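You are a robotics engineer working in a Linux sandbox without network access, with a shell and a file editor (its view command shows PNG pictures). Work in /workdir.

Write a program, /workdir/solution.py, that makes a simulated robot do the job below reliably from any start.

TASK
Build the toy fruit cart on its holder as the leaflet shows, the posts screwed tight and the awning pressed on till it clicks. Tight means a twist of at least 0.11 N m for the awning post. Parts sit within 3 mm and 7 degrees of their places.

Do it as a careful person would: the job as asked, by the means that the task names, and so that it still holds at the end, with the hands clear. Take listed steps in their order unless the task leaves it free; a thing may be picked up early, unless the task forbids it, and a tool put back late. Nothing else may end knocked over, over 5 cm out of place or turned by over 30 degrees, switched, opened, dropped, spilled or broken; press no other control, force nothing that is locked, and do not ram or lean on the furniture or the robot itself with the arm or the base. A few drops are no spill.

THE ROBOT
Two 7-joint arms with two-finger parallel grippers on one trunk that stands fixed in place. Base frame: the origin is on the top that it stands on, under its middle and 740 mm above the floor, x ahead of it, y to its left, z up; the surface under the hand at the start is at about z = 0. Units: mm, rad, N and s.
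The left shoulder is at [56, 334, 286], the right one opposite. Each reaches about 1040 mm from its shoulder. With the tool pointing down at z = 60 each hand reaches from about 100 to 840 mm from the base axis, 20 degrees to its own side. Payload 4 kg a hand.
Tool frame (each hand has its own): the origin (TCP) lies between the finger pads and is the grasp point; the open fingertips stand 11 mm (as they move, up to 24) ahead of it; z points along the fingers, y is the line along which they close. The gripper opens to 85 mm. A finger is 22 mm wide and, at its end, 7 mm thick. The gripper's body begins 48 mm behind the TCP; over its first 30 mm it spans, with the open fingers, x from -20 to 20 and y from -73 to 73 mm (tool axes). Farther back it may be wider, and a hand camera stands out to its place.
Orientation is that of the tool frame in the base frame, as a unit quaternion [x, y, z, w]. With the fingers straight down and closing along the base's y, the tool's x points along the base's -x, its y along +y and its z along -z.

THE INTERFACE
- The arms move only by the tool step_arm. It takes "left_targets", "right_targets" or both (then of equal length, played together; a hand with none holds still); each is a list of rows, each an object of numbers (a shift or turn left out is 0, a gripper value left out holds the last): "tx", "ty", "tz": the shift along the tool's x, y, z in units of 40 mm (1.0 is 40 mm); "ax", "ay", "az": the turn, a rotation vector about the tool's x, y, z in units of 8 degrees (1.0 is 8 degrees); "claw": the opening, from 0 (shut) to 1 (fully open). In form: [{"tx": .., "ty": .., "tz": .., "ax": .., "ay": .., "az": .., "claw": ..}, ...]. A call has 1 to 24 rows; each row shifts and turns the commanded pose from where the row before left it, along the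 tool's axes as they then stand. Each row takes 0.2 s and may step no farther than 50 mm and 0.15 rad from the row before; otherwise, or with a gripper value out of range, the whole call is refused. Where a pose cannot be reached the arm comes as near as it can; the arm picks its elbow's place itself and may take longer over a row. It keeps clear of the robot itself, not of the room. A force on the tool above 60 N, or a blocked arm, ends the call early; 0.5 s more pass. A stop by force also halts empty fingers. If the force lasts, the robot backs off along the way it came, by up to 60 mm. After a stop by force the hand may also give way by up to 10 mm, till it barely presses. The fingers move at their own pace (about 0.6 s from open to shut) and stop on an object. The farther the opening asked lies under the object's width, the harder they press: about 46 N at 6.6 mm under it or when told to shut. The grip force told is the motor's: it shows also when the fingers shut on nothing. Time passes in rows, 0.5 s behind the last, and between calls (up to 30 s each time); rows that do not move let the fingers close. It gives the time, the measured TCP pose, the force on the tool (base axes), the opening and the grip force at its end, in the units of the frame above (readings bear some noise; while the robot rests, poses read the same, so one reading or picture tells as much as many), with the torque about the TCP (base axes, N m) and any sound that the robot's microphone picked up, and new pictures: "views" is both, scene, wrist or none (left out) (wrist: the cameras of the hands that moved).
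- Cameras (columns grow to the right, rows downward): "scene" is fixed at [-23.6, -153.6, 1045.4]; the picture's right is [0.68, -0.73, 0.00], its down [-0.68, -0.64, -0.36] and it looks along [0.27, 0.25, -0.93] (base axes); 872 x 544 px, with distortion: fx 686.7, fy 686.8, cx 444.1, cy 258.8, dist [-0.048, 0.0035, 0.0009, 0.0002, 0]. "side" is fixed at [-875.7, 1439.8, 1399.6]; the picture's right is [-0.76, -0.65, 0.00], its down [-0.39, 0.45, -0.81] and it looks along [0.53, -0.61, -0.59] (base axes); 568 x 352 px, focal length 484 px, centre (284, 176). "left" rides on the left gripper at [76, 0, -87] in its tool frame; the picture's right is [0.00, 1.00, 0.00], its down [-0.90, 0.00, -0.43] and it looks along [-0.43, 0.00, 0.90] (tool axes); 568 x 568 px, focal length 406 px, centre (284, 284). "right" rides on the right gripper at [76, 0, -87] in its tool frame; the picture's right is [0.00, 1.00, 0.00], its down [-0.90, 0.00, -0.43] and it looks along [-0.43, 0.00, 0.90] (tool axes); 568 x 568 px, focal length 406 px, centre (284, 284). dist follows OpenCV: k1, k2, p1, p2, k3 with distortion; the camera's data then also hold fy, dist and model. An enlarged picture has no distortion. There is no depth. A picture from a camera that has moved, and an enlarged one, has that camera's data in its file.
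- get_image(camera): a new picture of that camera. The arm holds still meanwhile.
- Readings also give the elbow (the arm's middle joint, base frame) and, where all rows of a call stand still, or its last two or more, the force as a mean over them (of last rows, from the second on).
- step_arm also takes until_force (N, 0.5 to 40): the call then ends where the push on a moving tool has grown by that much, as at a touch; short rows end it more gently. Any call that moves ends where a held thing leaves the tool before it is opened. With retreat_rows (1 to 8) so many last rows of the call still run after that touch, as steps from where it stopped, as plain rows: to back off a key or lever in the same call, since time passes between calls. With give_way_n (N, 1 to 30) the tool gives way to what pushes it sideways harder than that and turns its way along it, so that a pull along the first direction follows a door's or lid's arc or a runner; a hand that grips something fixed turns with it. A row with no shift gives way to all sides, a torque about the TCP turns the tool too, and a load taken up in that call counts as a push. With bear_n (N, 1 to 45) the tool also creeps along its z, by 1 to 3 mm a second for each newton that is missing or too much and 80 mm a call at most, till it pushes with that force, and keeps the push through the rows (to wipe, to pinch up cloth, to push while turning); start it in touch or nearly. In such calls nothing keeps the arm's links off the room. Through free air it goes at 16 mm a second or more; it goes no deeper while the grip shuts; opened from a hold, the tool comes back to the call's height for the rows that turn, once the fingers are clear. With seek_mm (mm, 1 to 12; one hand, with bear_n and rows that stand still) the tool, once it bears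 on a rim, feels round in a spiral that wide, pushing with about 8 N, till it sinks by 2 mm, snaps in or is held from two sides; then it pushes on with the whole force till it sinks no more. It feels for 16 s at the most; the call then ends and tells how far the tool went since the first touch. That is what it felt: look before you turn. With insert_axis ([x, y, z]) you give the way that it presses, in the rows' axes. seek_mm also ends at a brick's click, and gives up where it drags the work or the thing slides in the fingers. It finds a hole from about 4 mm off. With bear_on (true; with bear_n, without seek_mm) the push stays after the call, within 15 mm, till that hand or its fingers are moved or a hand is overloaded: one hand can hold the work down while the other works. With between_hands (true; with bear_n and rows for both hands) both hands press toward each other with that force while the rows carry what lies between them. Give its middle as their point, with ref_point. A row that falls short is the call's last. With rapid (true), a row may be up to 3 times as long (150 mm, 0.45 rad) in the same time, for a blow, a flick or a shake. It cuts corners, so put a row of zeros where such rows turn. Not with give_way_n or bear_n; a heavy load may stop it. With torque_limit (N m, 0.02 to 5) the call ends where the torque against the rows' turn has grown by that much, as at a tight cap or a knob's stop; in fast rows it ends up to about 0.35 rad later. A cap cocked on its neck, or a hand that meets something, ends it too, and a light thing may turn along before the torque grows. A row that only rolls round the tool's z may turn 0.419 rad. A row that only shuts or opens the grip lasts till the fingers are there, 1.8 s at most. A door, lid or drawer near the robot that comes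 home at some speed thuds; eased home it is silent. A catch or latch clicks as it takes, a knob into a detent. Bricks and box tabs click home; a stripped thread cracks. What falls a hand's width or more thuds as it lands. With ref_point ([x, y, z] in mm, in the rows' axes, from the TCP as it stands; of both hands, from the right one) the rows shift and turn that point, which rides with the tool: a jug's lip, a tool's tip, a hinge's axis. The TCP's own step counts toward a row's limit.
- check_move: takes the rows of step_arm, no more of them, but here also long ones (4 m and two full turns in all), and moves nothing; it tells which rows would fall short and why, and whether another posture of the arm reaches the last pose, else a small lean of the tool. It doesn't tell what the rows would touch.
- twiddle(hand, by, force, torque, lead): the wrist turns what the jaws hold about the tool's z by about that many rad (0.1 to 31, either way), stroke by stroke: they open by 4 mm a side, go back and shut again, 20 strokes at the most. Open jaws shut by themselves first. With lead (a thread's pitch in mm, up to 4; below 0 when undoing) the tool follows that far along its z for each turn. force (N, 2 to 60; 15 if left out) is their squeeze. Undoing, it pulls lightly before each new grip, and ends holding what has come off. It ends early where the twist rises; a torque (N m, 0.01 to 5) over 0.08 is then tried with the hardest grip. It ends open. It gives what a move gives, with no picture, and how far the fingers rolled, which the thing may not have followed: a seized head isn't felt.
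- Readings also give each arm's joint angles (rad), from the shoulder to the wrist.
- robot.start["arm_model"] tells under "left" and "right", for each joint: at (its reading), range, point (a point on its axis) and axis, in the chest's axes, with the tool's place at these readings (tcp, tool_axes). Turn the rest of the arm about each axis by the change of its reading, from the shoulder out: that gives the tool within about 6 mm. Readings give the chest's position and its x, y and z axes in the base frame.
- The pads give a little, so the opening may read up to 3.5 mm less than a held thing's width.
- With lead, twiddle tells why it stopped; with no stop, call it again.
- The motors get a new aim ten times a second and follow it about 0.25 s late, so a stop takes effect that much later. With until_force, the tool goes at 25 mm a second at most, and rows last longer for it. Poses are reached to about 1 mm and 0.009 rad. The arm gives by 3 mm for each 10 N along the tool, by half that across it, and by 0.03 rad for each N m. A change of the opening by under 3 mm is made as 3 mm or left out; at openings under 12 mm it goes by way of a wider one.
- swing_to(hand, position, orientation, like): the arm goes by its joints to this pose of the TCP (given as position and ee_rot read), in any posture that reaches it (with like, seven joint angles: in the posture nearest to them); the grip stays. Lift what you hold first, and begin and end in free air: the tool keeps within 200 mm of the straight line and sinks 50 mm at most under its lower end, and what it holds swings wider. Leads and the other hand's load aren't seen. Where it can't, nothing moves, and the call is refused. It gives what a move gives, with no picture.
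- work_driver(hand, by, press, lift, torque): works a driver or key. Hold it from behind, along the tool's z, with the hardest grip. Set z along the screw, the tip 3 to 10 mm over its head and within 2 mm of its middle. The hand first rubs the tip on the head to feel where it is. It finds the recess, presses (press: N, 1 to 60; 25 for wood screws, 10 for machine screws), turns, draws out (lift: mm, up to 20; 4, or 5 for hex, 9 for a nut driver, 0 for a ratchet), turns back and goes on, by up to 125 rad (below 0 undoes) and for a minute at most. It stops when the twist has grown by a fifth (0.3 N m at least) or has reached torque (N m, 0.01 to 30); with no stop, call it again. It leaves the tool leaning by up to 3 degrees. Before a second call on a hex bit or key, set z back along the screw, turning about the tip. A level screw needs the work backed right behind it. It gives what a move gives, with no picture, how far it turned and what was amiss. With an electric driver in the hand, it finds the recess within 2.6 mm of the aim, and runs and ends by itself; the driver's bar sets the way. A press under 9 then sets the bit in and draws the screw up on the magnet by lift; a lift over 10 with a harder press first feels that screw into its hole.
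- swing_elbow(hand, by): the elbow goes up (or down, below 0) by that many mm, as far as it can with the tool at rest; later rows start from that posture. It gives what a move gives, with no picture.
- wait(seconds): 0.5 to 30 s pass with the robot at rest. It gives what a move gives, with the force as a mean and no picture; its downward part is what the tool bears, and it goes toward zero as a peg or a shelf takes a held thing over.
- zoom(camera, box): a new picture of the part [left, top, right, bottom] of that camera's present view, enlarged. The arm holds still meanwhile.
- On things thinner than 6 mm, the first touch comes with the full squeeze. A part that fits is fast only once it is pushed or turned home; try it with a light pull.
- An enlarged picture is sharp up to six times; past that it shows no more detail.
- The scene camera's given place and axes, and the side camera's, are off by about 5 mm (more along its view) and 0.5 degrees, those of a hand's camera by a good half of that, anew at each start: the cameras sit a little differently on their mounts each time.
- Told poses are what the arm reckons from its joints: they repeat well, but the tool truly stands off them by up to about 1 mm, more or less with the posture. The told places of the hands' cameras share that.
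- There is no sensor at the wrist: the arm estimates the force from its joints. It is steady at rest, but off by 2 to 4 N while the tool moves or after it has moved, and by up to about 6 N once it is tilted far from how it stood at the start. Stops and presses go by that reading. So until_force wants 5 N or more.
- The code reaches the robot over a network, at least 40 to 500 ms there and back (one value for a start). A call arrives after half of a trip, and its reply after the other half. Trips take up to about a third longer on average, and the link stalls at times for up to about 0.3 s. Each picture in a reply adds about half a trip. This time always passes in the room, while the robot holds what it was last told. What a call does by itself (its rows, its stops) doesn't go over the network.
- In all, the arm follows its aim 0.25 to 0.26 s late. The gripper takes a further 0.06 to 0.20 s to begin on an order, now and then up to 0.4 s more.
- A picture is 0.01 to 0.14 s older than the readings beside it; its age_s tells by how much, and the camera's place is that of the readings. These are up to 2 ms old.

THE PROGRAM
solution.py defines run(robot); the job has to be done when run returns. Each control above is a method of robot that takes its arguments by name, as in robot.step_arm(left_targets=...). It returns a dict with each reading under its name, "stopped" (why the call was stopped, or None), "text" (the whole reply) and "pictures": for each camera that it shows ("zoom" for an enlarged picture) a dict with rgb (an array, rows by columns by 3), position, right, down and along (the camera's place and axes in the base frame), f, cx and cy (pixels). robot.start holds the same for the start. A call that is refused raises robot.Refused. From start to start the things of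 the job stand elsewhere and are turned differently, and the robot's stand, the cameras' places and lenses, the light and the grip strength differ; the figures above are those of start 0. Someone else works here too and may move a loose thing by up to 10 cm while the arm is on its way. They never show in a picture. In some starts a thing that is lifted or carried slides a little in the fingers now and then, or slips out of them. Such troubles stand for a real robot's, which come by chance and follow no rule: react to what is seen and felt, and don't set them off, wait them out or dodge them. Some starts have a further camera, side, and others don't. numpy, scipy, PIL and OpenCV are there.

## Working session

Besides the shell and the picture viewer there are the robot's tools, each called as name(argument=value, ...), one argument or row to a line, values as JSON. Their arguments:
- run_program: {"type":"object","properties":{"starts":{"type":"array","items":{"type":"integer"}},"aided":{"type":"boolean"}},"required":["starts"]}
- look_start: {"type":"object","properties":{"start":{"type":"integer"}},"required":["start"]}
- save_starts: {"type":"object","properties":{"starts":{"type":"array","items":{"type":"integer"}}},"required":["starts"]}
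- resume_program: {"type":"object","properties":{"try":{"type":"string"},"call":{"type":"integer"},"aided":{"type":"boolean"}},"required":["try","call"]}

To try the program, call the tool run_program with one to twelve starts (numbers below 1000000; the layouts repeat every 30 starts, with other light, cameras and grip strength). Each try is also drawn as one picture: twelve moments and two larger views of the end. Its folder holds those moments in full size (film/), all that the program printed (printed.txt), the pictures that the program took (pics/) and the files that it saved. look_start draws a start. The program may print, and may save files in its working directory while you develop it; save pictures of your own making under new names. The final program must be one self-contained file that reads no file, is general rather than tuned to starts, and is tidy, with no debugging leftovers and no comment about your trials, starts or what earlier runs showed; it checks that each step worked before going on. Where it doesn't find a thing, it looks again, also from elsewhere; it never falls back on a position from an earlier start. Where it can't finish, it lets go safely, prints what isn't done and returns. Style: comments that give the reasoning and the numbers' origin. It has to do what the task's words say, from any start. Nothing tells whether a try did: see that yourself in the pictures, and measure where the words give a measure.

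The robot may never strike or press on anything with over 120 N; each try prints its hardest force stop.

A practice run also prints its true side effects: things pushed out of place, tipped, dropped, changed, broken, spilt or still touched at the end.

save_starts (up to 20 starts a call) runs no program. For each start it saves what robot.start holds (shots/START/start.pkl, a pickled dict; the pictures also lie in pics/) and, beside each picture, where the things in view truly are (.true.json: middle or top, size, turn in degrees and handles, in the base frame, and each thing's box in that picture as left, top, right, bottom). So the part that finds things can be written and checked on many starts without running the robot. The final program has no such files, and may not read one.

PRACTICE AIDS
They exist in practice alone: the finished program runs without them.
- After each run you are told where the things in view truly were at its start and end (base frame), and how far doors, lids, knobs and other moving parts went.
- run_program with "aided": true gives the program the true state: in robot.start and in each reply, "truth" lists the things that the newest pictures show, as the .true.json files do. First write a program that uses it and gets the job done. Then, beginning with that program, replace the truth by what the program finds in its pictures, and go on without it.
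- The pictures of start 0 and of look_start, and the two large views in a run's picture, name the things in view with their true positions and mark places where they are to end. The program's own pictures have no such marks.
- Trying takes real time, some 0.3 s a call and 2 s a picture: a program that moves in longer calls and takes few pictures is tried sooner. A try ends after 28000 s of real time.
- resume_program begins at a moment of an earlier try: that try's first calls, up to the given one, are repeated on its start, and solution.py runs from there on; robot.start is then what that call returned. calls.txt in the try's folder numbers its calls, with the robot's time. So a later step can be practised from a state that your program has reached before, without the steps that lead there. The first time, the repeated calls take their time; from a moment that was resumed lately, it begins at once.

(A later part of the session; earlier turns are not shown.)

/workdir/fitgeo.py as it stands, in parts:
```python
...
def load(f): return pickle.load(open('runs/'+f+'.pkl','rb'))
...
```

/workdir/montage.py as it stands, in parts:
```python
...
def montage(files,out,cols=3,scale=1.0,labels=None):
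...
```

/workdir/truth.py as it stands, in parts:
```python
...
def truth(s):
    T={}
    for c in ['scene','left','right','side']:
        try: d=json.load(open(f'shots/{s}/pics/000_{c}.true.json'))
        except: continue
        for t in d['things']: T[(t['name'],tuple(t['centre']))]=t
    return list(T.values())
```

```bash
cd /workdir && cat src/b_models.py && cat src/c_vision.py && cat e7.py
```

```text
# ---------------------------------------------------------------- the kit
# Sizes were measured on close-up pictures of the parts. Each part's frame has x along the cart
# (the handle end is at -x) and z up from its underside; a wheel set's is in the middle of its axle.

BOTH = (-1, 1)


def holder_shape():
    return Shape(Solid(block(100.3, 22, (0, 3)), "grey"), Solid(block(120.4, 11, (0, 3)), "grey"),
                 *[Solid(block((s * 11.2, s * 37.1), 20, (3, 15)), "grey") for s in BOTH],
                 Solid(rod(3.9, 15, 24.5, -24, 0.8), "steel"), Solid(rod(2.9, 15, 24.5, 24, 0.8), "steel"),
                 *[Solid(rod(4.3, 3, 5.7, s * 111.7, 1), "steel") for s in BOTH], spacing=2.5)


def chassis_shape():
    def wall(ends):
        notches = [extruded([(x - wide, 20), (x + wide, 20), (x + 3.8, low), (x - 3.8, low)], 1, ends)
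                   for x in (-50, 50) for wide, low in ((6, 18), (3.8, 10.3))]
        return Solid(block(85, ends, (4, 20)), "blue", notches)

    return Shape(Solid(block(93, 29, (0, 4), 3.5), "blue", [rod(4.55, 0, 4, -24), rod(3.55, 0, 4, 24)]),
                 wall((25.1, 28.8)), wall((-25.1, -28.8)),
                 Solid(rod(8, 4, 20, 80), "blue"), Solid(block((-84.4, -75.6), 4.4, (4, 20)), "blue"),
                 *[Solid(rod(4, 20, 40.3, s * 80, 0.9), "steel") for s in BOTH], spacing=2.5)


def wheel_shape():
    def across(profile, paint, sides=24):
        return Solid(carry(turn(x=90), turned(profile, sides=sides)), paint)

    tyre = [(22.5, 30.4), (24.5, 32.4), (24.5, 38.3), (22.5, 40.3)]
    return Shape(across([(6, -19), (6, 19)], "red"), across([(3.5, -30.4), (3.5, 30.4)], "steel"),
                 *[across([(r, s * h) for r, h in tyre], "red", 36) for s in BOTH],
                 *[across([(19.6, s * 40.3), (19.6, s * 41)], "spokes", 36) for s in BOTH], spacing=2)


def handle_shape():
    return Shape(Solid(block(11, 11, (0, 16), 4), "yellow", [block(5, 5, (0, 16))]),
                 Solid(block((-51, -11), 5.5, (0.3, 12.7)), "yellow"),
                 Solid(block((-77, -51), 21.5, (0, 13), 7.5), "yellow", [block((-70, -58), 15.2, (0, 13))]),
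                 spacing=1.5)


def deck_shape():
    pockets = [block((x - 20.8, x + 20.8), 22.9, (4.5, 9.9)) for x in (-44, 0, 44)]
    return Shape(Solid(block(93, 29, (0, 4.5), 3.5), "white", [rod(4.5, 0, 4.5, s * 80) for s in BOTH]),
                 Solid(block(67.9, 26, (4.5, 9.9)), "white", pockets), spacing=2.5)


def post_shape():
    return Shape(Solid(rod(10.7, 0, 18), "yellow"), Solid(rod(8, 18, 100), "yellow"),
                 Solid(rod(4, 100, 110, 0, 1), "yellow"), spacing=2)


def punnet_shape(fruit):
    return Shape(Solid(block(19.6, 21.6, (0, 6.6), 1), "crate"), Solid(block(20, 22, (6.6, 19.6), 1), "crate"),
                 *[Solid(ball(8.1, (a * 9.1, b * 9.9, 22)), fruit) for a in BOTH for b in BOTH], spacing=1.5)


def awning_shape():
    solids = [Solid(block(93, 11.8, (15, 22)), "red", [rod(4.3, 15, 22, s * 80) for s in BOTH]),
              Solid(block(35, 9.9, (22, 35), 2.3), "red", [block(15.5, 2.8, (22, 35))])]
    cuts = np.linspace(-93, 93, 10)
    for s in BOTH:
        slope = [(s * 11.8, 22), (s * 45, 7.3), (s * 45, 4.3), (s * 11.8, 19)]
        for k in range(9):
            paint = "white" if k % 2 else "red"
            solids += [Solid(extruded(slope, 0, cuts[k:k + 2]), paint),
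                       Solid(block(cuts[k:k + 2], (s * 42.5, s * 45), (0, 6.3)), paint)]
    return Shape(*solids, spacing=2.5)


def sign_shape():
    return Shape(Solid(carry(turn(x=90), block(29, (14, 42), 2.5, 6)), "cream"),
                 Solid(block(15, 2.5, (0, 14)), "cream"), spacing=1.5)


def wheel_rest_shape():
    cheeks = [Solid(block((x - 5.3, x + 5.3), 11, (4, 30)), "tan") for x in (-48, -22.5, 22.5, 48)]
    beds = [Solid(block((x - 7.5, x + 7.5), 11, (4, 19.5)), "tan") for x in (-35.2, 35.2)]
    return Shape(Solid(block(65, 27, (0, 4), 3), "tan"), *cheeks, *beds, spacing=3)


def sign_rest_shape():
    return Shape(Solid(block(30, 22, (0, 14), 3), "tan", [block(16, 3.2, (4, 14))]), spacing=2)


SHAPES = {"holder": holder_shape(), "chassis": chassis_shape(), "wheels": wheel_shape(), "handle": handle_shape(),
          "deck": deck_shape(), "post": post_shape(), "awning": awning_shape(), "sign": sign_shape(),
          "purple": punnet_shape("purple"), "orange": punnet_shape("orange"), "green": punnet_shape("green"),
          "wheel rest": wheel_rest_shape(), "sign rest": sign_rest_shape()}


# ---------------------------------------------------------------- the gripper

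def tip_reach(opening):
    """How far the fingertips stand ahead of the TCP: they swing on links 57 mm long."""
    return math.sqrt(57 ** 2 - (opening / 2 - 6.5) ** 2) - 33


@lru_cache(maxsize=None)
def finger_shape(opening):
    """Both fingers in the tool frame: pad, the bone behind it, and the linkage."""
    tip, half, solids = tip_reach(opening), opening / 2, []
    for s in BOTH:
        linkage = np.r_[block(16, (s * (half + 1), s * (half + 33)), (tip - 48, tip - 37)),
                        block(20, (s * 6, s * 72), (-88, -62))]
        solids += [Solid(block(11, (s * half, s * (half + 7)), (tip - 38, tip))),
                   Solid(block(8, (s * (half + 7), s * (half + 14)), (tip - 40, tip - 6))), Solid(linkage)]
    return Shape(*solids)


# Palm, wrist, the box on its back, the camera with its bracket, and the wrist's own camera housing.
HAND_BODY = Shape(Solid(np.r_[block(20, 24, (-48, -50)), block(20, 42, (-75, -98))]), Solid(rod(39, -330, -98)),
                  Solid(block((-57, -30), 17, (-122, -83))), Solid(block((63, 101), 15, (-118, -83))),
                  Solid(block((35, 70), 8, (-126, -103))), Solid(block((30, 83), 46, (-175, -133))))
# ---------------------------------------------------------------- pictures

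class View:
    """A picture with its pinhole camera. `masks` are (shape, pose) of what rides in front of it."""

    def __init__(self, picture, camera, masks=()):
        rgb = np.asarray(picture["rgb"])
        self.f, self.centre = picture["f"], np.array([picture["cx"], picture["cy"]])
        if "dist" in picture:
            cx, cy = self.centre - 0.5
            lens = np.array([[self.f, 0, cx], [0, picture.get("fy", self.f), cy], [0, 0, 1]])
            plain = np.array([[self.f, 0, cx], [0, self.f, cy], [0, 0, 1]])
            rgb = cv2.undistort(rgb, lens, np.asarray(picture["dist"], float), None, plain)
        self.rgb = cv2.GaussianBlur(rgb.astype(np.float32), (0, 0), 0.8)
        self.size = np.array(rgb.shape[1::-1])
        self.camera, self.masks = camera, list(masks)
        self.maps = {}

    def project(self, points):
        local = carry(inv(self.camera), points)
        return self.centre + self.f * local[..., :2] / np.maximum(local[..., 2:], 1.0)

    def inside(self, pixels, border=0.0):
        return np.all((pixels > border) & (pixels < self.size - border), axis=-1)

    def rays(self, pixels):
        flat = (np.asarray(pixels, float) - self.centre) / self.f
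        return unit(np.concatenate([flat, np.ones_like(flat[..., :1])], -1)) @ self.camera[:3, :3].T

    def on_level(self, pixels, z):
        rays, eye = self.rays(pixels), self.camera[:3, 3]
        return eye + rays * (z - eye[2]) / np.minimum(rays[..., 2:], -1e-3)

    @staticmethod
    def sample(image, pixels):
        """Values at pixel places (the first pixel's middle is at 0.5, 0.5)."""
        at = (pixels - 0.5).astype(np.float32)
        return cv2.remap(image, at[..., 0], at[..., 1], cv2.INTER_LINEAR, borderMode=cv2.BORDER_REPLICATE)


def cast_all(things, eye, rays, swell=0.0):
    """Distance and paint of the first of some (shape, pose) that each ray meets."""
    far, paint = np.full(len(rays), np.inf), np.full(len(rays), "", "U8")
    for shape, pose in things:
        distance, _, met = shape.cast(carry(inv(pose), eye), rays @ pose[:3, :3], swell)
        first = distance < far
        far[first], paint[first] = distance[first], met[first]
    return far, paint


def visible_edges(shape, pose, view, others=()):
    """The model's edge points that the view should show.

    Two rays pass each point, a hair to either side. The edge shows where nothing lies before it
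    and the rays meet different paints or different faces. Returns the points (in the shape's
    frame), the edges' normals in the picture, and the paints behind and ahead of each normal."""
    eye = carry(inv(pose), view.camera[:3, 3])
    points, along, face_a, face_b = np.split(shape.edges, 4, axis=1)
    sight = points - eye
    front_a, front_b = (face_a * sight).sum(1) < 0, (face_b * sight).sum(1) < 0
    keep = (front_a != front_b) | ((face_a * face_b).sum(1) < 0.85)
    keep &= view.inside(view.project(carry(pose, points)), 4)
    keep &= norm(np.cross(unit(sight), along), axis=1) > 0.25      # an edge seen end-on has no normal
    points, along, sight = points[keep], along[keep], sight[keep]
    far, aside = norm(sight, axis=1), unit(np.cross(sight, along))
    rays = [unit(sight + side * 0.15 * aside) for side in (-1, 1)]
    (far_a, face_a, paint_a), (far_b, face_b, paint_b) = [shape.cast(eye, ray) for ray in rays]
    far_a, far_b = np.minimum(far_a, 1e4), np.minimum(far_b, 1e4)
    step = np.abs(((rays[0] * far_a[:, None] - rays[1] * far_b[:, None]) * face_a).sum(1))
    keep = (paint_a != paint_b) | ((paint_a != "") & (((face_a * face_b).sum(1) < 0.85) | (step > 1.0)))
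    keep &= (np.maximum(far_a, far_b) > far - 0.5) & (np.abs(np.minimum(far_a, far_b) - far) < 3.5)
    points, aside, along, far, paint_a, paint_b = [v[keep] for v in (points, aside, along, far, paint_a, paint_b)]

    # Other things hide some of the points, and lend their paint to the background of others.
    world, eye = carry(pose, points), view.camera[:3, 3]
    rays = unit(world - eye)
    hidden = cast_all(view.masks, eye, rays, 1.5)[0] < far
    if others:
        hidden |= cast_all(others, eye, rays, 0.6)[0] < far - 2.5
        behind = cast_all(others, eye, rays)[1]
        paint_a, paint_b = np.where(paint_a == "", behind, paint_a), np.where(paint_b == "", behind, paint_b)
    pixels = view.project(world)
    tangent = unit(view.project(carry(pose, points + 0.1 * along)) - pixels)
    normal = tangent[:, ::-1] * (1, -1)
    normal *= np.sign(((view.project(carry(pose, points + 0.1 * aside)) - pixels) * normal).sum(1))[:, None]
    return [v[~hidden] for v in (points, normal, paint_a, paint_b)]


def least_squares(residuals, sigma, start, tolerance):
    """Gauss-Newton with a Cauchy loss of this tolerance and a prior of these sigmas about zero."""
    x = np.array(start, float)
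    for _ in range(4):
        error = residuals(x)
        slopes = np.stack([(residuals(x + 0.01 * step) - error) / 0.01 for step in np.eye(len(x))], 1)
        weighted = slopes.T / (1 + (error / tolerance) ** 2)
        information = weighted @ slopes + np.diag(np.asarray(sigma, float) ** -2)
        x -= np.linalg.solve(information, weighted @ error + x / np.square(sigma))
    return x
def camera(p):
    T=np.eye(4); T[:3,:3]=Rotation.from_matrix(np.c_[p['right'],p['down'],p['along']]).as_matrix(); T[:3,3]=p['position']; return T
def posture(model,side,T):
    pts=np.array(model['point']); S=np.array([pts[0,0],pts[0,1],285.8]); L1=norm(pts[3]-pts[1]); L2=norm(pts[5]-pts[3]); L3=norm(np.array(model['tcp'])-pts[5])
    W=T[:3,3]-L3*T[:3,2]-S; az=math.atan2(W[1],W[0]); d=norm(W)
    q4=math.acos(np.clip((d*d-L1*L1-L2*L2)/(2*L1*L2),-1,1)); q2=math.atan2(math.hypot(W[0],W[1]),W[2])-math.atan2(L2*math.sin(q4),L1+L2*math.cos(q4))
    R=(turn(z=math.degrees(az))@turn(y=math.degrees(q2+q4)))[:3,:3].T@T[:3,:3]
    a5,q6,a7=Rotation.from_matrix(R).as_euler('ZYZ')
    wrap=lambda a:(a+math.pi)%(2*math.pi)-math.pi
    return [-side*az,q2,0,q4,side*a5,q6,wrap(side*a7+math.pi)]
def run(robot):
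    import time,pickle
    last=[robot.start]
    def swing(h,T):
        side=1 if h=='left' else -1
        q=posture(robot.start['arm_model'][h],side,T)
        try: r=robot.swing_to(hand=h,position=T[:3,3].tolist(),orientation=Rotation.from_matrix(T[:3,:3]).as_quat().tolist(),like=[float(a) for a in q])
        except robot.Refused as e: print('refused',e); return
        print(h,np.round(q,2),r[h+'_joint angles'],(r[h+'_position']-T[:3,3]).round(1),r['clock'],r['stopped'],[l for l in r['text'].split('\n') if not l.startswith(('left_','right_','chest','clock'))]); last[0]=r
    def pic(c,name):
        r=robot.get_image(camera=c); pickle.dump((r['pictures'][c],{k:v for k,v in last[0].items() if k!='pictures'}),open(name+'.pkl','wb'))
    P=lambda x,y,z,yaw,t=0: shift(x,y,z)@turn(z=yaw)@DOWN@turn(y=t)
    park={'left':P(380,400,380,270),'right':P(380,-330,380,90)}
    swing('left',park['left']); swing('right',park['right'])
    pic('scene','scene'); pic('left','left_park'); pic('right','right_park')
    for h,s in(('left',1),('right',-1)):
        swing(h,P(330,s*150,360,180)); pic(h,h+'_back')
        swing(h,P(330,s*150,360,s*90)); pic(h,h+'_out')
        for k,yaw in enumerate((90,180,270)):
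            swing(h,P(320,0,190,s*yaw)@shift(-20)); pic(h,f'{h}_c{k}')
        swing(h,park[h])
```

```bash
cd /workdir && ls runs/009_start13 && cat montage.py truth.py && cat runs/009_start13/printed.txt | cut -c1-300 && python3 -c "
import pickle,glob
from montage import montage
fs=sorted(glob.glob('runs/009_start13/*.pkl'))
ims=[pickle.load(open(f,'rb'))[0]['rgb'] for f in fs]
montage(ims,'v/s13.png',4,0.7,[f.split('/')[-1] for f in fs])
"
```

```text
calls.txt
film
film.png
left_back.pkl
left_c0.pkl
left_c1.pkl
left_c2.pkl
left_out.pkl
left_park.pkl
pics
printed.txt
right_back.pkl
right_c0.pkl
right_c1.pkl
right_c2.pkl
right_out.pkl
right_park.pkl
scene.pkl
solution.py
import sys,cv2,numpy as np
def montage(files,out,cols=3,scale=1.0,labels=None):
    ims=[cv2.imread(f) if isinstance(f,str) else f for f in files]
    ims=[cv2.resize(i,None,fx=scale,fy=scale,interpolation=cv2.INTER_AREA if scale<1 else cv2.INTER_CUBIC) for i in ims]
    h=max(i.shape[0] for i in ims);w=max(i.shape[1] for i in ims)
    rows=(len(ims)+cols-1)//cols
    M=np.zeros((rows*h,cols*w,3),np.uint8)
    for k,i in enumerate(ims):
        r,c=divmod(k,cols)
        M[r*h:r*h+i.shape[0],c*w:c*w+i.shape[1]]=i
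        if labels: cv2.putText(M,str(labels[k]),(c*w+4,r*h+18),0,0.6,(0,255,255),2)
    cv2.imwrite(out,M)
if __name__=='__main__':
    montage(sys.argv[4:],sys.argv[1],int(sys.argv[2]),float(sys.argv[3]),[f.split('/')[-1][:-4] for f in sys.argv[4:]])
import json
def truth(s):
    T={}
    for c in ['scene','left','right','side']:
        try: d=json.load(open(f'shots/{s}/pics/000_{c}.true.json'))
        except: continue
        for t in d['things']: T[(t['name'],tuple(t['centre']))]=t
    return list(T.values())
left [-0.22  0.03  0.    1.59 -0.    1.52 -1.36] [-0.084, 0.026, 0.138, 1.599, -0.003, 1.515, -1.347] [-0.3 -0.4 -0.1] 11.7 None []
right [-0.    0.01  0.    1.61 -0.    1.52 -1.57] [-0.216, 0.021, -0.216, 1.604, 0.005, 1.518, -1.567] [-0.2 -0.3  0.4] 23.8 None []
left [ 0.59  0.03  0.    1.66 -0.    1.45 -0.59] [0.316, 0.04, -0.279, 1.651, 0.01, 1.454, -0.597] [ 0.2 -0.3 -0.5] 27.0 None []
left [0.59 0.03 0.   1.66 0.   1.45 0.98] [0.531, 0.031, -0.054, 1.658, 0.002, 1.45, 0.984] [ 0.4  0.  -0.5] 32.4 None []
left [0.87 0.36 0.   1.82 0.   0.96 0.7 ] [0.874, 0.358, 0.005, 1.826, -0.002, 0.96, 0.7] [-0.3 -0.2 -0.3] 34.7 None []
left [ 0.94  0.36  0.    1.81 -0.    0.96 -0.94] [0.935, 0.365, -0.003, 1.815, 0.0, 0.96, -0.937] [ 0.5 -0.2 -0.2] 40.2 None []
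left [ 0.93  0.42  0.    1.72 -0.    1.   -2.5 ] [0.955, 0.421, 0.033, 1.723, -0.012, 1.0, -2.491] [-0.1  0.2 -0.1] 45.5 None []
left [-0.22  0.03  0.    1.59 -0.    1.52 -1.36] [-0.072, 0.026, 0.154, 1.597, -0.003, 1.515, -1.347] [0.  0.4 0.1] 49.7 None []
right [ 0.59  0.03  0.    1.66 -0.    1.45 -0.59] [0.396, 0.037, -0.197, 1.653, 0.009, 1.454, -0.595] [ 0.  -0.1 -0.1] 53.3 None []
right [ 0.59  0.03  0.    1.66 -0.    1.45  0.98] [0.349, 0.037, -0.241, 1.653, 0.005, 1.454, 0.979] [-0.2  0.2  0. ] 58.6 None []
right [0.87 0.36 0.   1.83 0.   0.96 0.7 ] [0.876, 0.36, 0.01, 1.82, -0.007, 0.963, 0.705] [ 0.2  0.5 -0.3] 60.9 None []
right [ 0.94  0.36  0.    1.81 -0.    0.96 -0.94] [0.951, 0.363, 0.017, 1.817, -0.012, 0.96, -0.927] [-0.5  0.  -0.5] 66.5 None []
right [ 0.93  0.42  0.    1.72 -0.    1.   -2.5 ] [0.941, 0.419, 0.016, 1.724, -0.007, 0.997, -2.496] [-0.4 -0.2  0.1] 71.8 None []
right [-0.    0.01  0.    1.61 -0.    1.52 -1.57] [0.175, 0.007, 0.183, 1.618, -0.003, 1.515, -1.564] [-0.7 -0.1  0. ] 75.4 None []
```

View /workdir/v/s13.png

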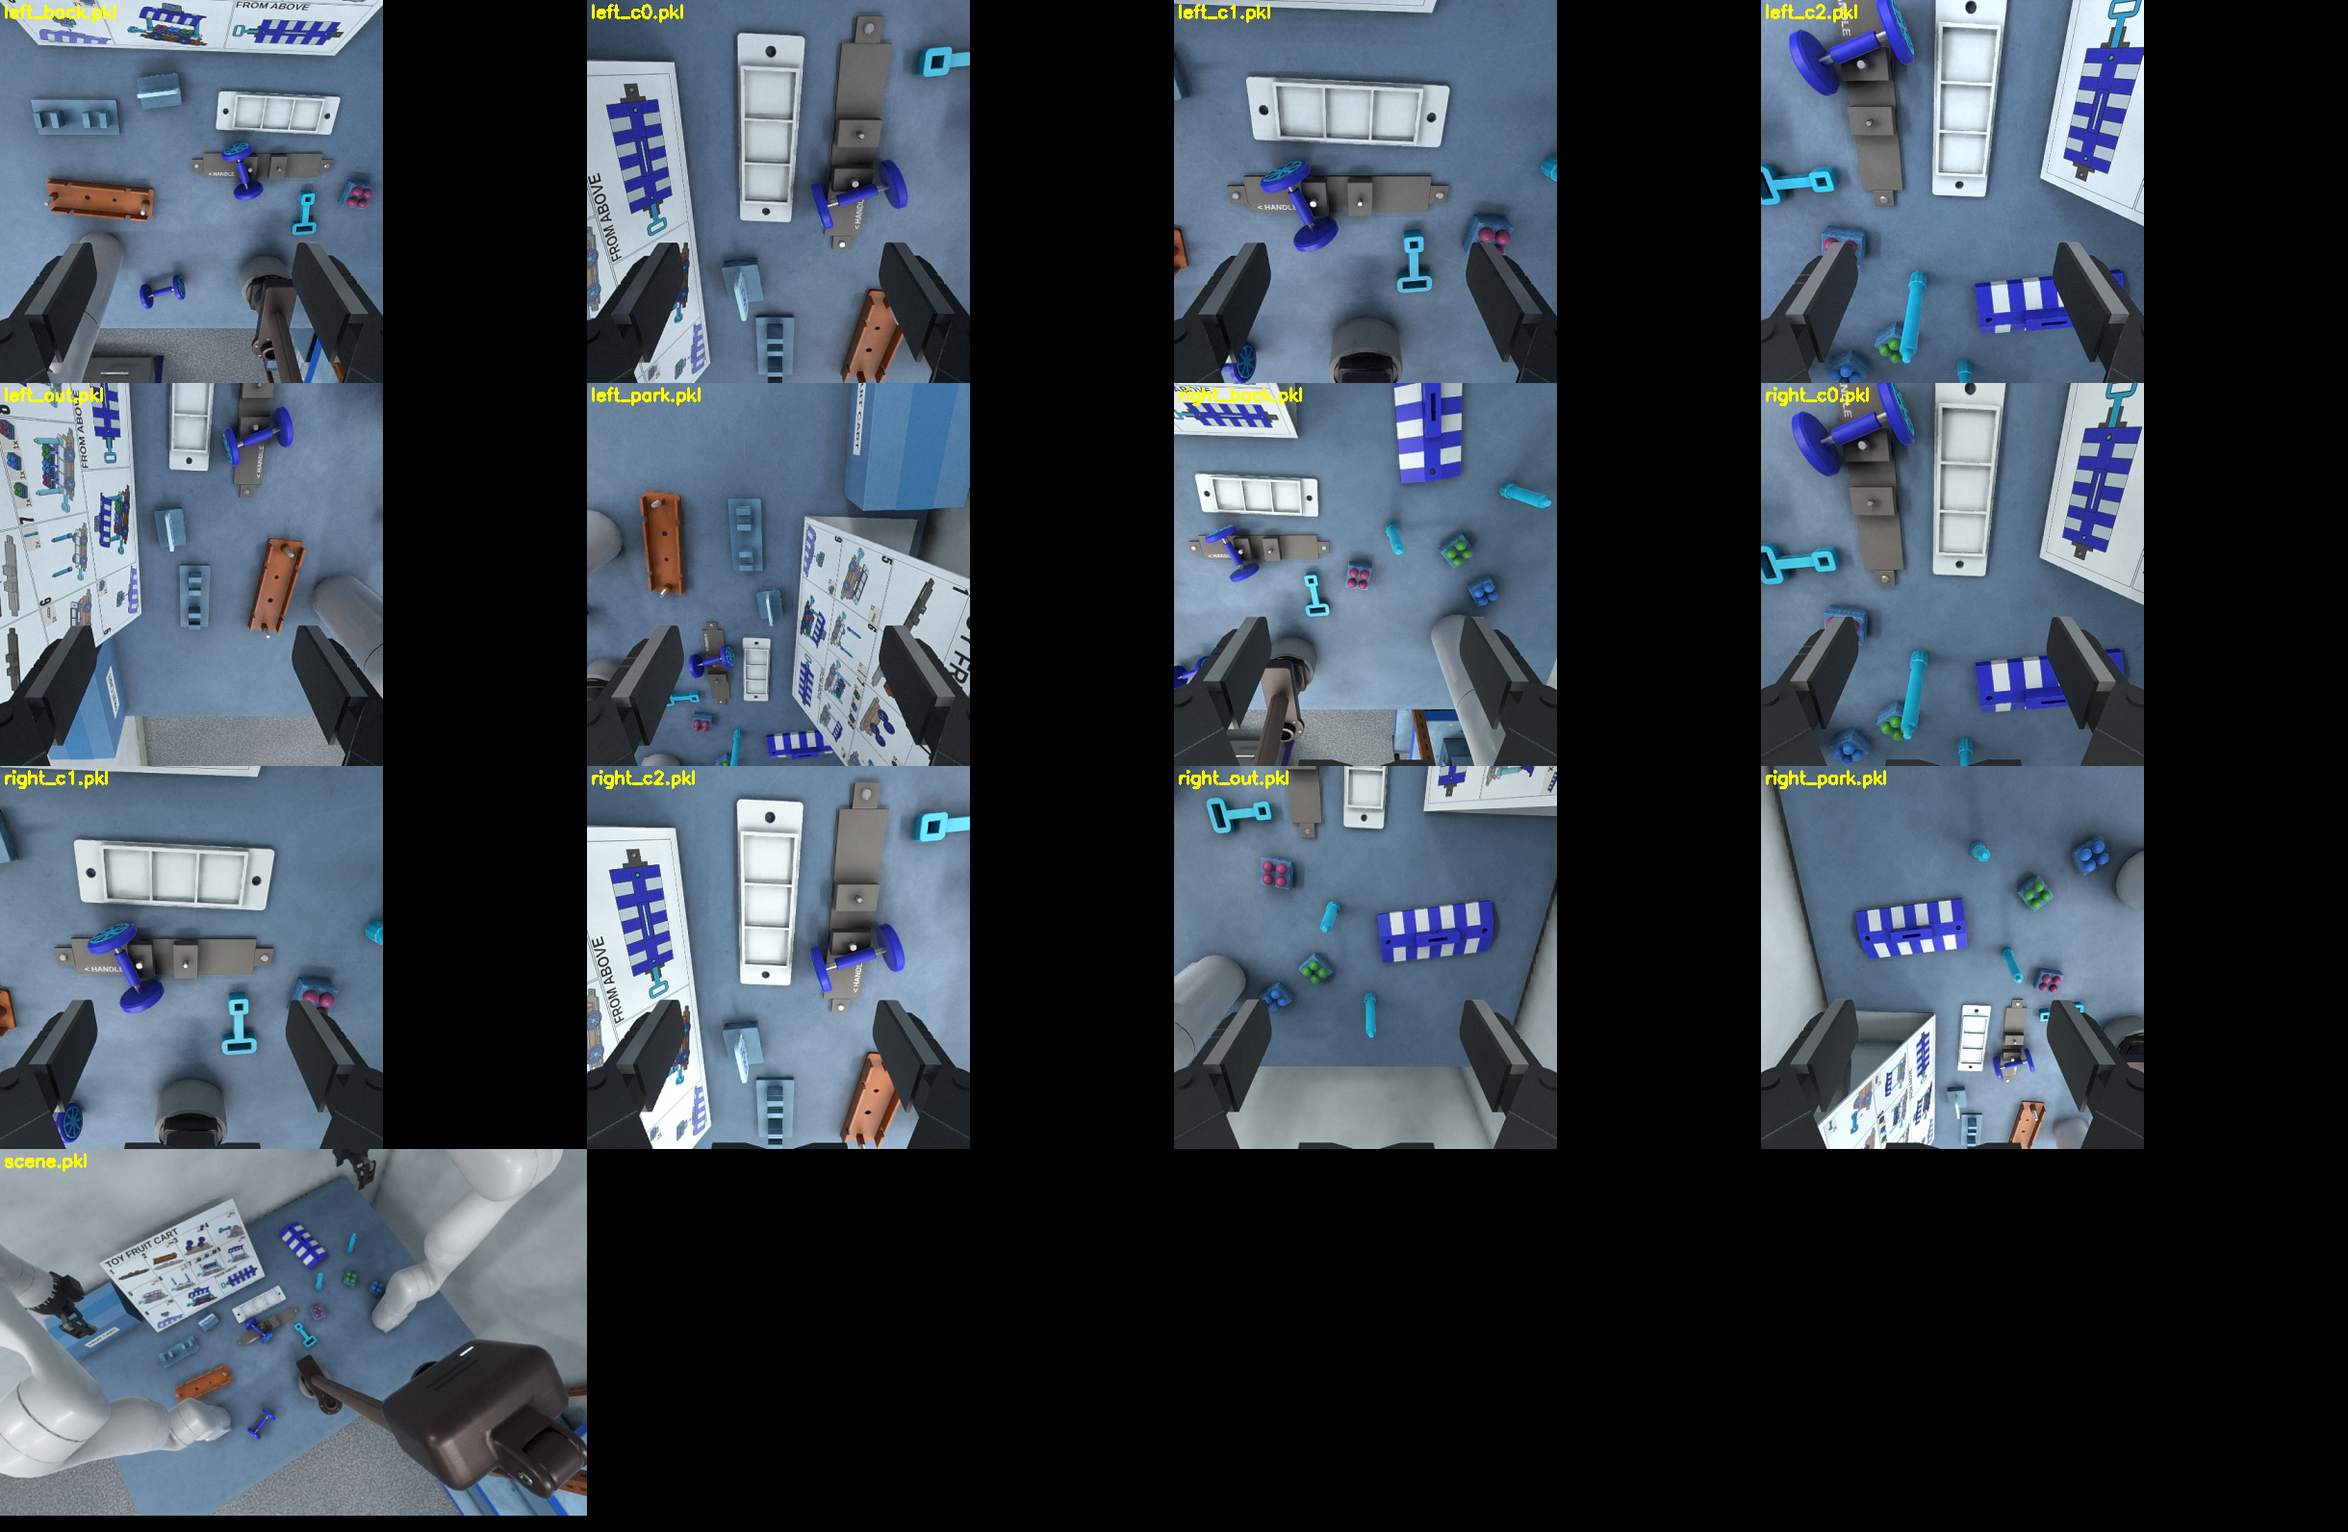

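View /workdir/start0/pics/000_scene.png

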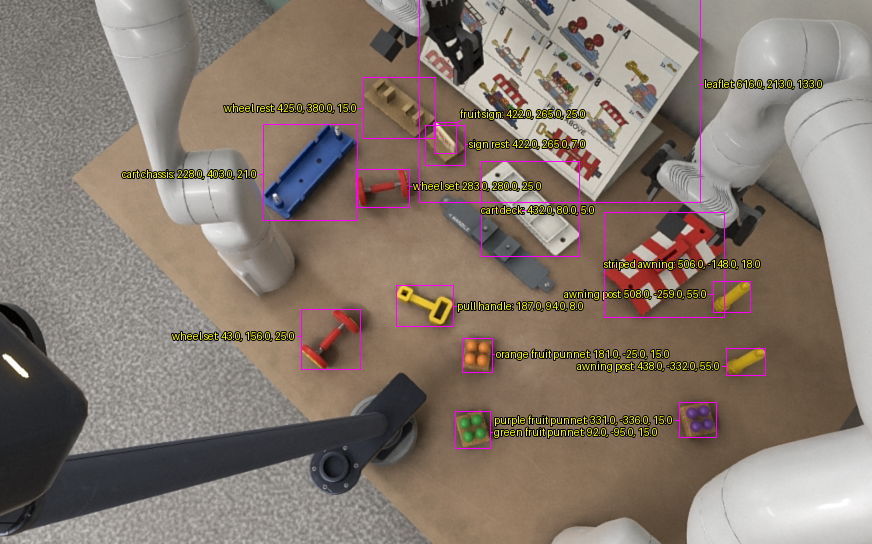

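```bash
cd /workdir && python3 - <<'E'
import pickle,numpy as np
from truth import truth
for s in range(30):
    st=pickle.load(open(f'shots/{s}/start.pkl','rb'))
    T=truth(s)
    L=[t for t in T if t['name']=='leaflet'][0]
    out=[]
    for t in T:
        if t['name'] in('leaflet','wheel rest','sign rest') or 'carton' in t['name']: continue
        c=np.array(t['centre'][:2]); dl=np.linalg.norm(c-(60,330)); dr=np.linalg.norm(c-(60,-330))
        if not(255<dl<715 or 255<dr<715): out.append(f"{t['name'].split()[-1]}{tuple(int(v) for v in c)}y{t.get('yaw')}:{dl:.0f}/{dr:.0f}")
    print(s,st['pictures']['scene']['position'].round(), L['centre'],L['yaw'],len(T),' '.join(out))
E
ls shots/0/pics
```

```text
0 [ -24. -154. 1045.] [616.0, 213.0, 133.0] -91.0 15 chassis(228, 403)y-174.0:183/752
1 [  77.   -2. 1207.] [569.0, 120.0, 133.0] -90.0 16 chassis(265, 375)y103.0:210/734 post(281, -389)y-97.0:752/229
2 [ -29.   43. 1031.] [615.0, 126.0, 133.0] -89.0 15 
3 [  -2. -257. 1121.] [618.0, 38.0, 133.0] -91.0 16 punnet(263, -373)y12.0:732/208
4 [ -30.   11. 1056.] [614.0, 170.0, 133.0] -91.0 15 
5 [ -80.   89. 1137.] [569.0, 120.0, 133.0] -90.0 16 punnet(188, -391)y10.0:732/142
6 [  20.   14. 1223.] [612.0, 73.0, 133.0] -90.0 15 
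7 [  61.  176. 1215.] [614.0, 155.0, 133.0] -89.0 16 
8 [ -26.  -80. 1157.] [566.0, 113.0, 133.0] -88.0 16 set(243, 468)y-9.0:229/819
9 [  56.  -34. 1096.] [619.0, 170.0, 133.0] -90.0 16 
10 [   3.    4. 1234.] [565.0, 208.0, 133.0] -91.0 15 chassis(243, 457)y138.0:223/808
11 [-93.   5. 805.] [617.0, 155.0, 133.0] -90.0 15 
12 [ 150.  -73. 1550.] [619.0, 170.0, 133.0] -90.0 15 set(277, 362)y-136.0:219/725
13 [ -70.  102. 1062.] [515.0, 153.0, 133.0] -92.0 14 
14 [ -27.  105. 1050.] [619.0, 170.0, 133.0] -90.0 15 
15 [ 102.  -61. 1209.] [613.0, 171.0, 133.0] -90.0 15 
16 [ -31. -242. 1062.] [619.0, 70.0, 133.0] -90.0 16 punnet(283, -392)y17.0:756/231
17 [ -39.  -65. 1109.] [617.0, 163.0, 133.0] -90.0 15 set(217, 409)y140.0:176/755
18 [   2. -280. 1081.] [569.0, 120.0, 133.0] -90.0 14 punnet(214, -377)y-50.0:724/161 post(294, -402)y-75.0:768/245
19 [ -55.  -45. 1159.] [612.0, 47.0, 133.0] -90.0 16 
20 [ 306. -223. 1534.] [611.0, 157.0, 133.0] -90.0 15 
21 [  17.   -9. 1136.] [619.0, 170.0, 133.0] -90.0 15 
22 [ -72. -240. 1180.] [570.0, 99.0, 133.0] -90.0 16 
23 [ 155.  -57. 1123.] [612.0, 133.0, 133.0] -89.0 15 
24 [ 301.  314. 1493.] [619.0, 170.0, 133.0] -90.0 15 
25 [  80.   37. 1221.] [562.0, 119.0, 133.0] -91.0 16 chassis(206, 377)y-83.0:153/722
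26 [   9. -278. 1493.] [614.0, 46.0, 133.0] -91.0 15 
27 [ -84. -115. 1076.] [519.0, 270.0, 133.0] -90.0 15 chassis(172, 404)y104.0:134/742
28 [-91.  -1. 807.] [619.0, 70.0, 133.0] -90.0 16 punnet(299, -359)y79.0:729/241
29 [ -11.  -61. 1092.] [619.0, 170.0, 133.0] -90.0 15 chassis(224, 400)y178.0:178/748
000_left.json
000_left.png
000_left.true.json
000_right.json
000_right.png
000_right.true.json
000_scene.json
000_scene.png
000_scene.true.json
000_side.json
000_side.png
000_side.true.json
```

```bash
cd /workdir && python3 - <<'E'
import os,cv2
from montage import montage
ss=[s for s in range(30) if os.path.exists(f'shots/{s}/pics/000_side.png')]
print(ss)
montage([f'shots/{s}/pics/000_side.png' for s in ss[:12]],'v/sides.png',4,0.85,ss[:12])
E
cat > build.py <<'E'
import sys,glob
parts=sorted(glob.glob('src/*.py')) if len(sys.argv)<2 else [p for p in sorted(glob.glob('src/*.py')) if p[4] in sys.argv[1]]+sys.argv[2:]
open('solution.py','w').write('\n\n\n'.join(open(p).read().strip('\n') for p in parts)+'\n')
E
python3 build.py a e7.py
```

```text
[0, 1, 2, 3, 4, 5, 6, 7, 8, 9, 10, 11, 12, 13, 14, 15, 16, 17, 18, 19, 20, 21, 22, 23, 24, 25, 26, 27, 28, 29]
```

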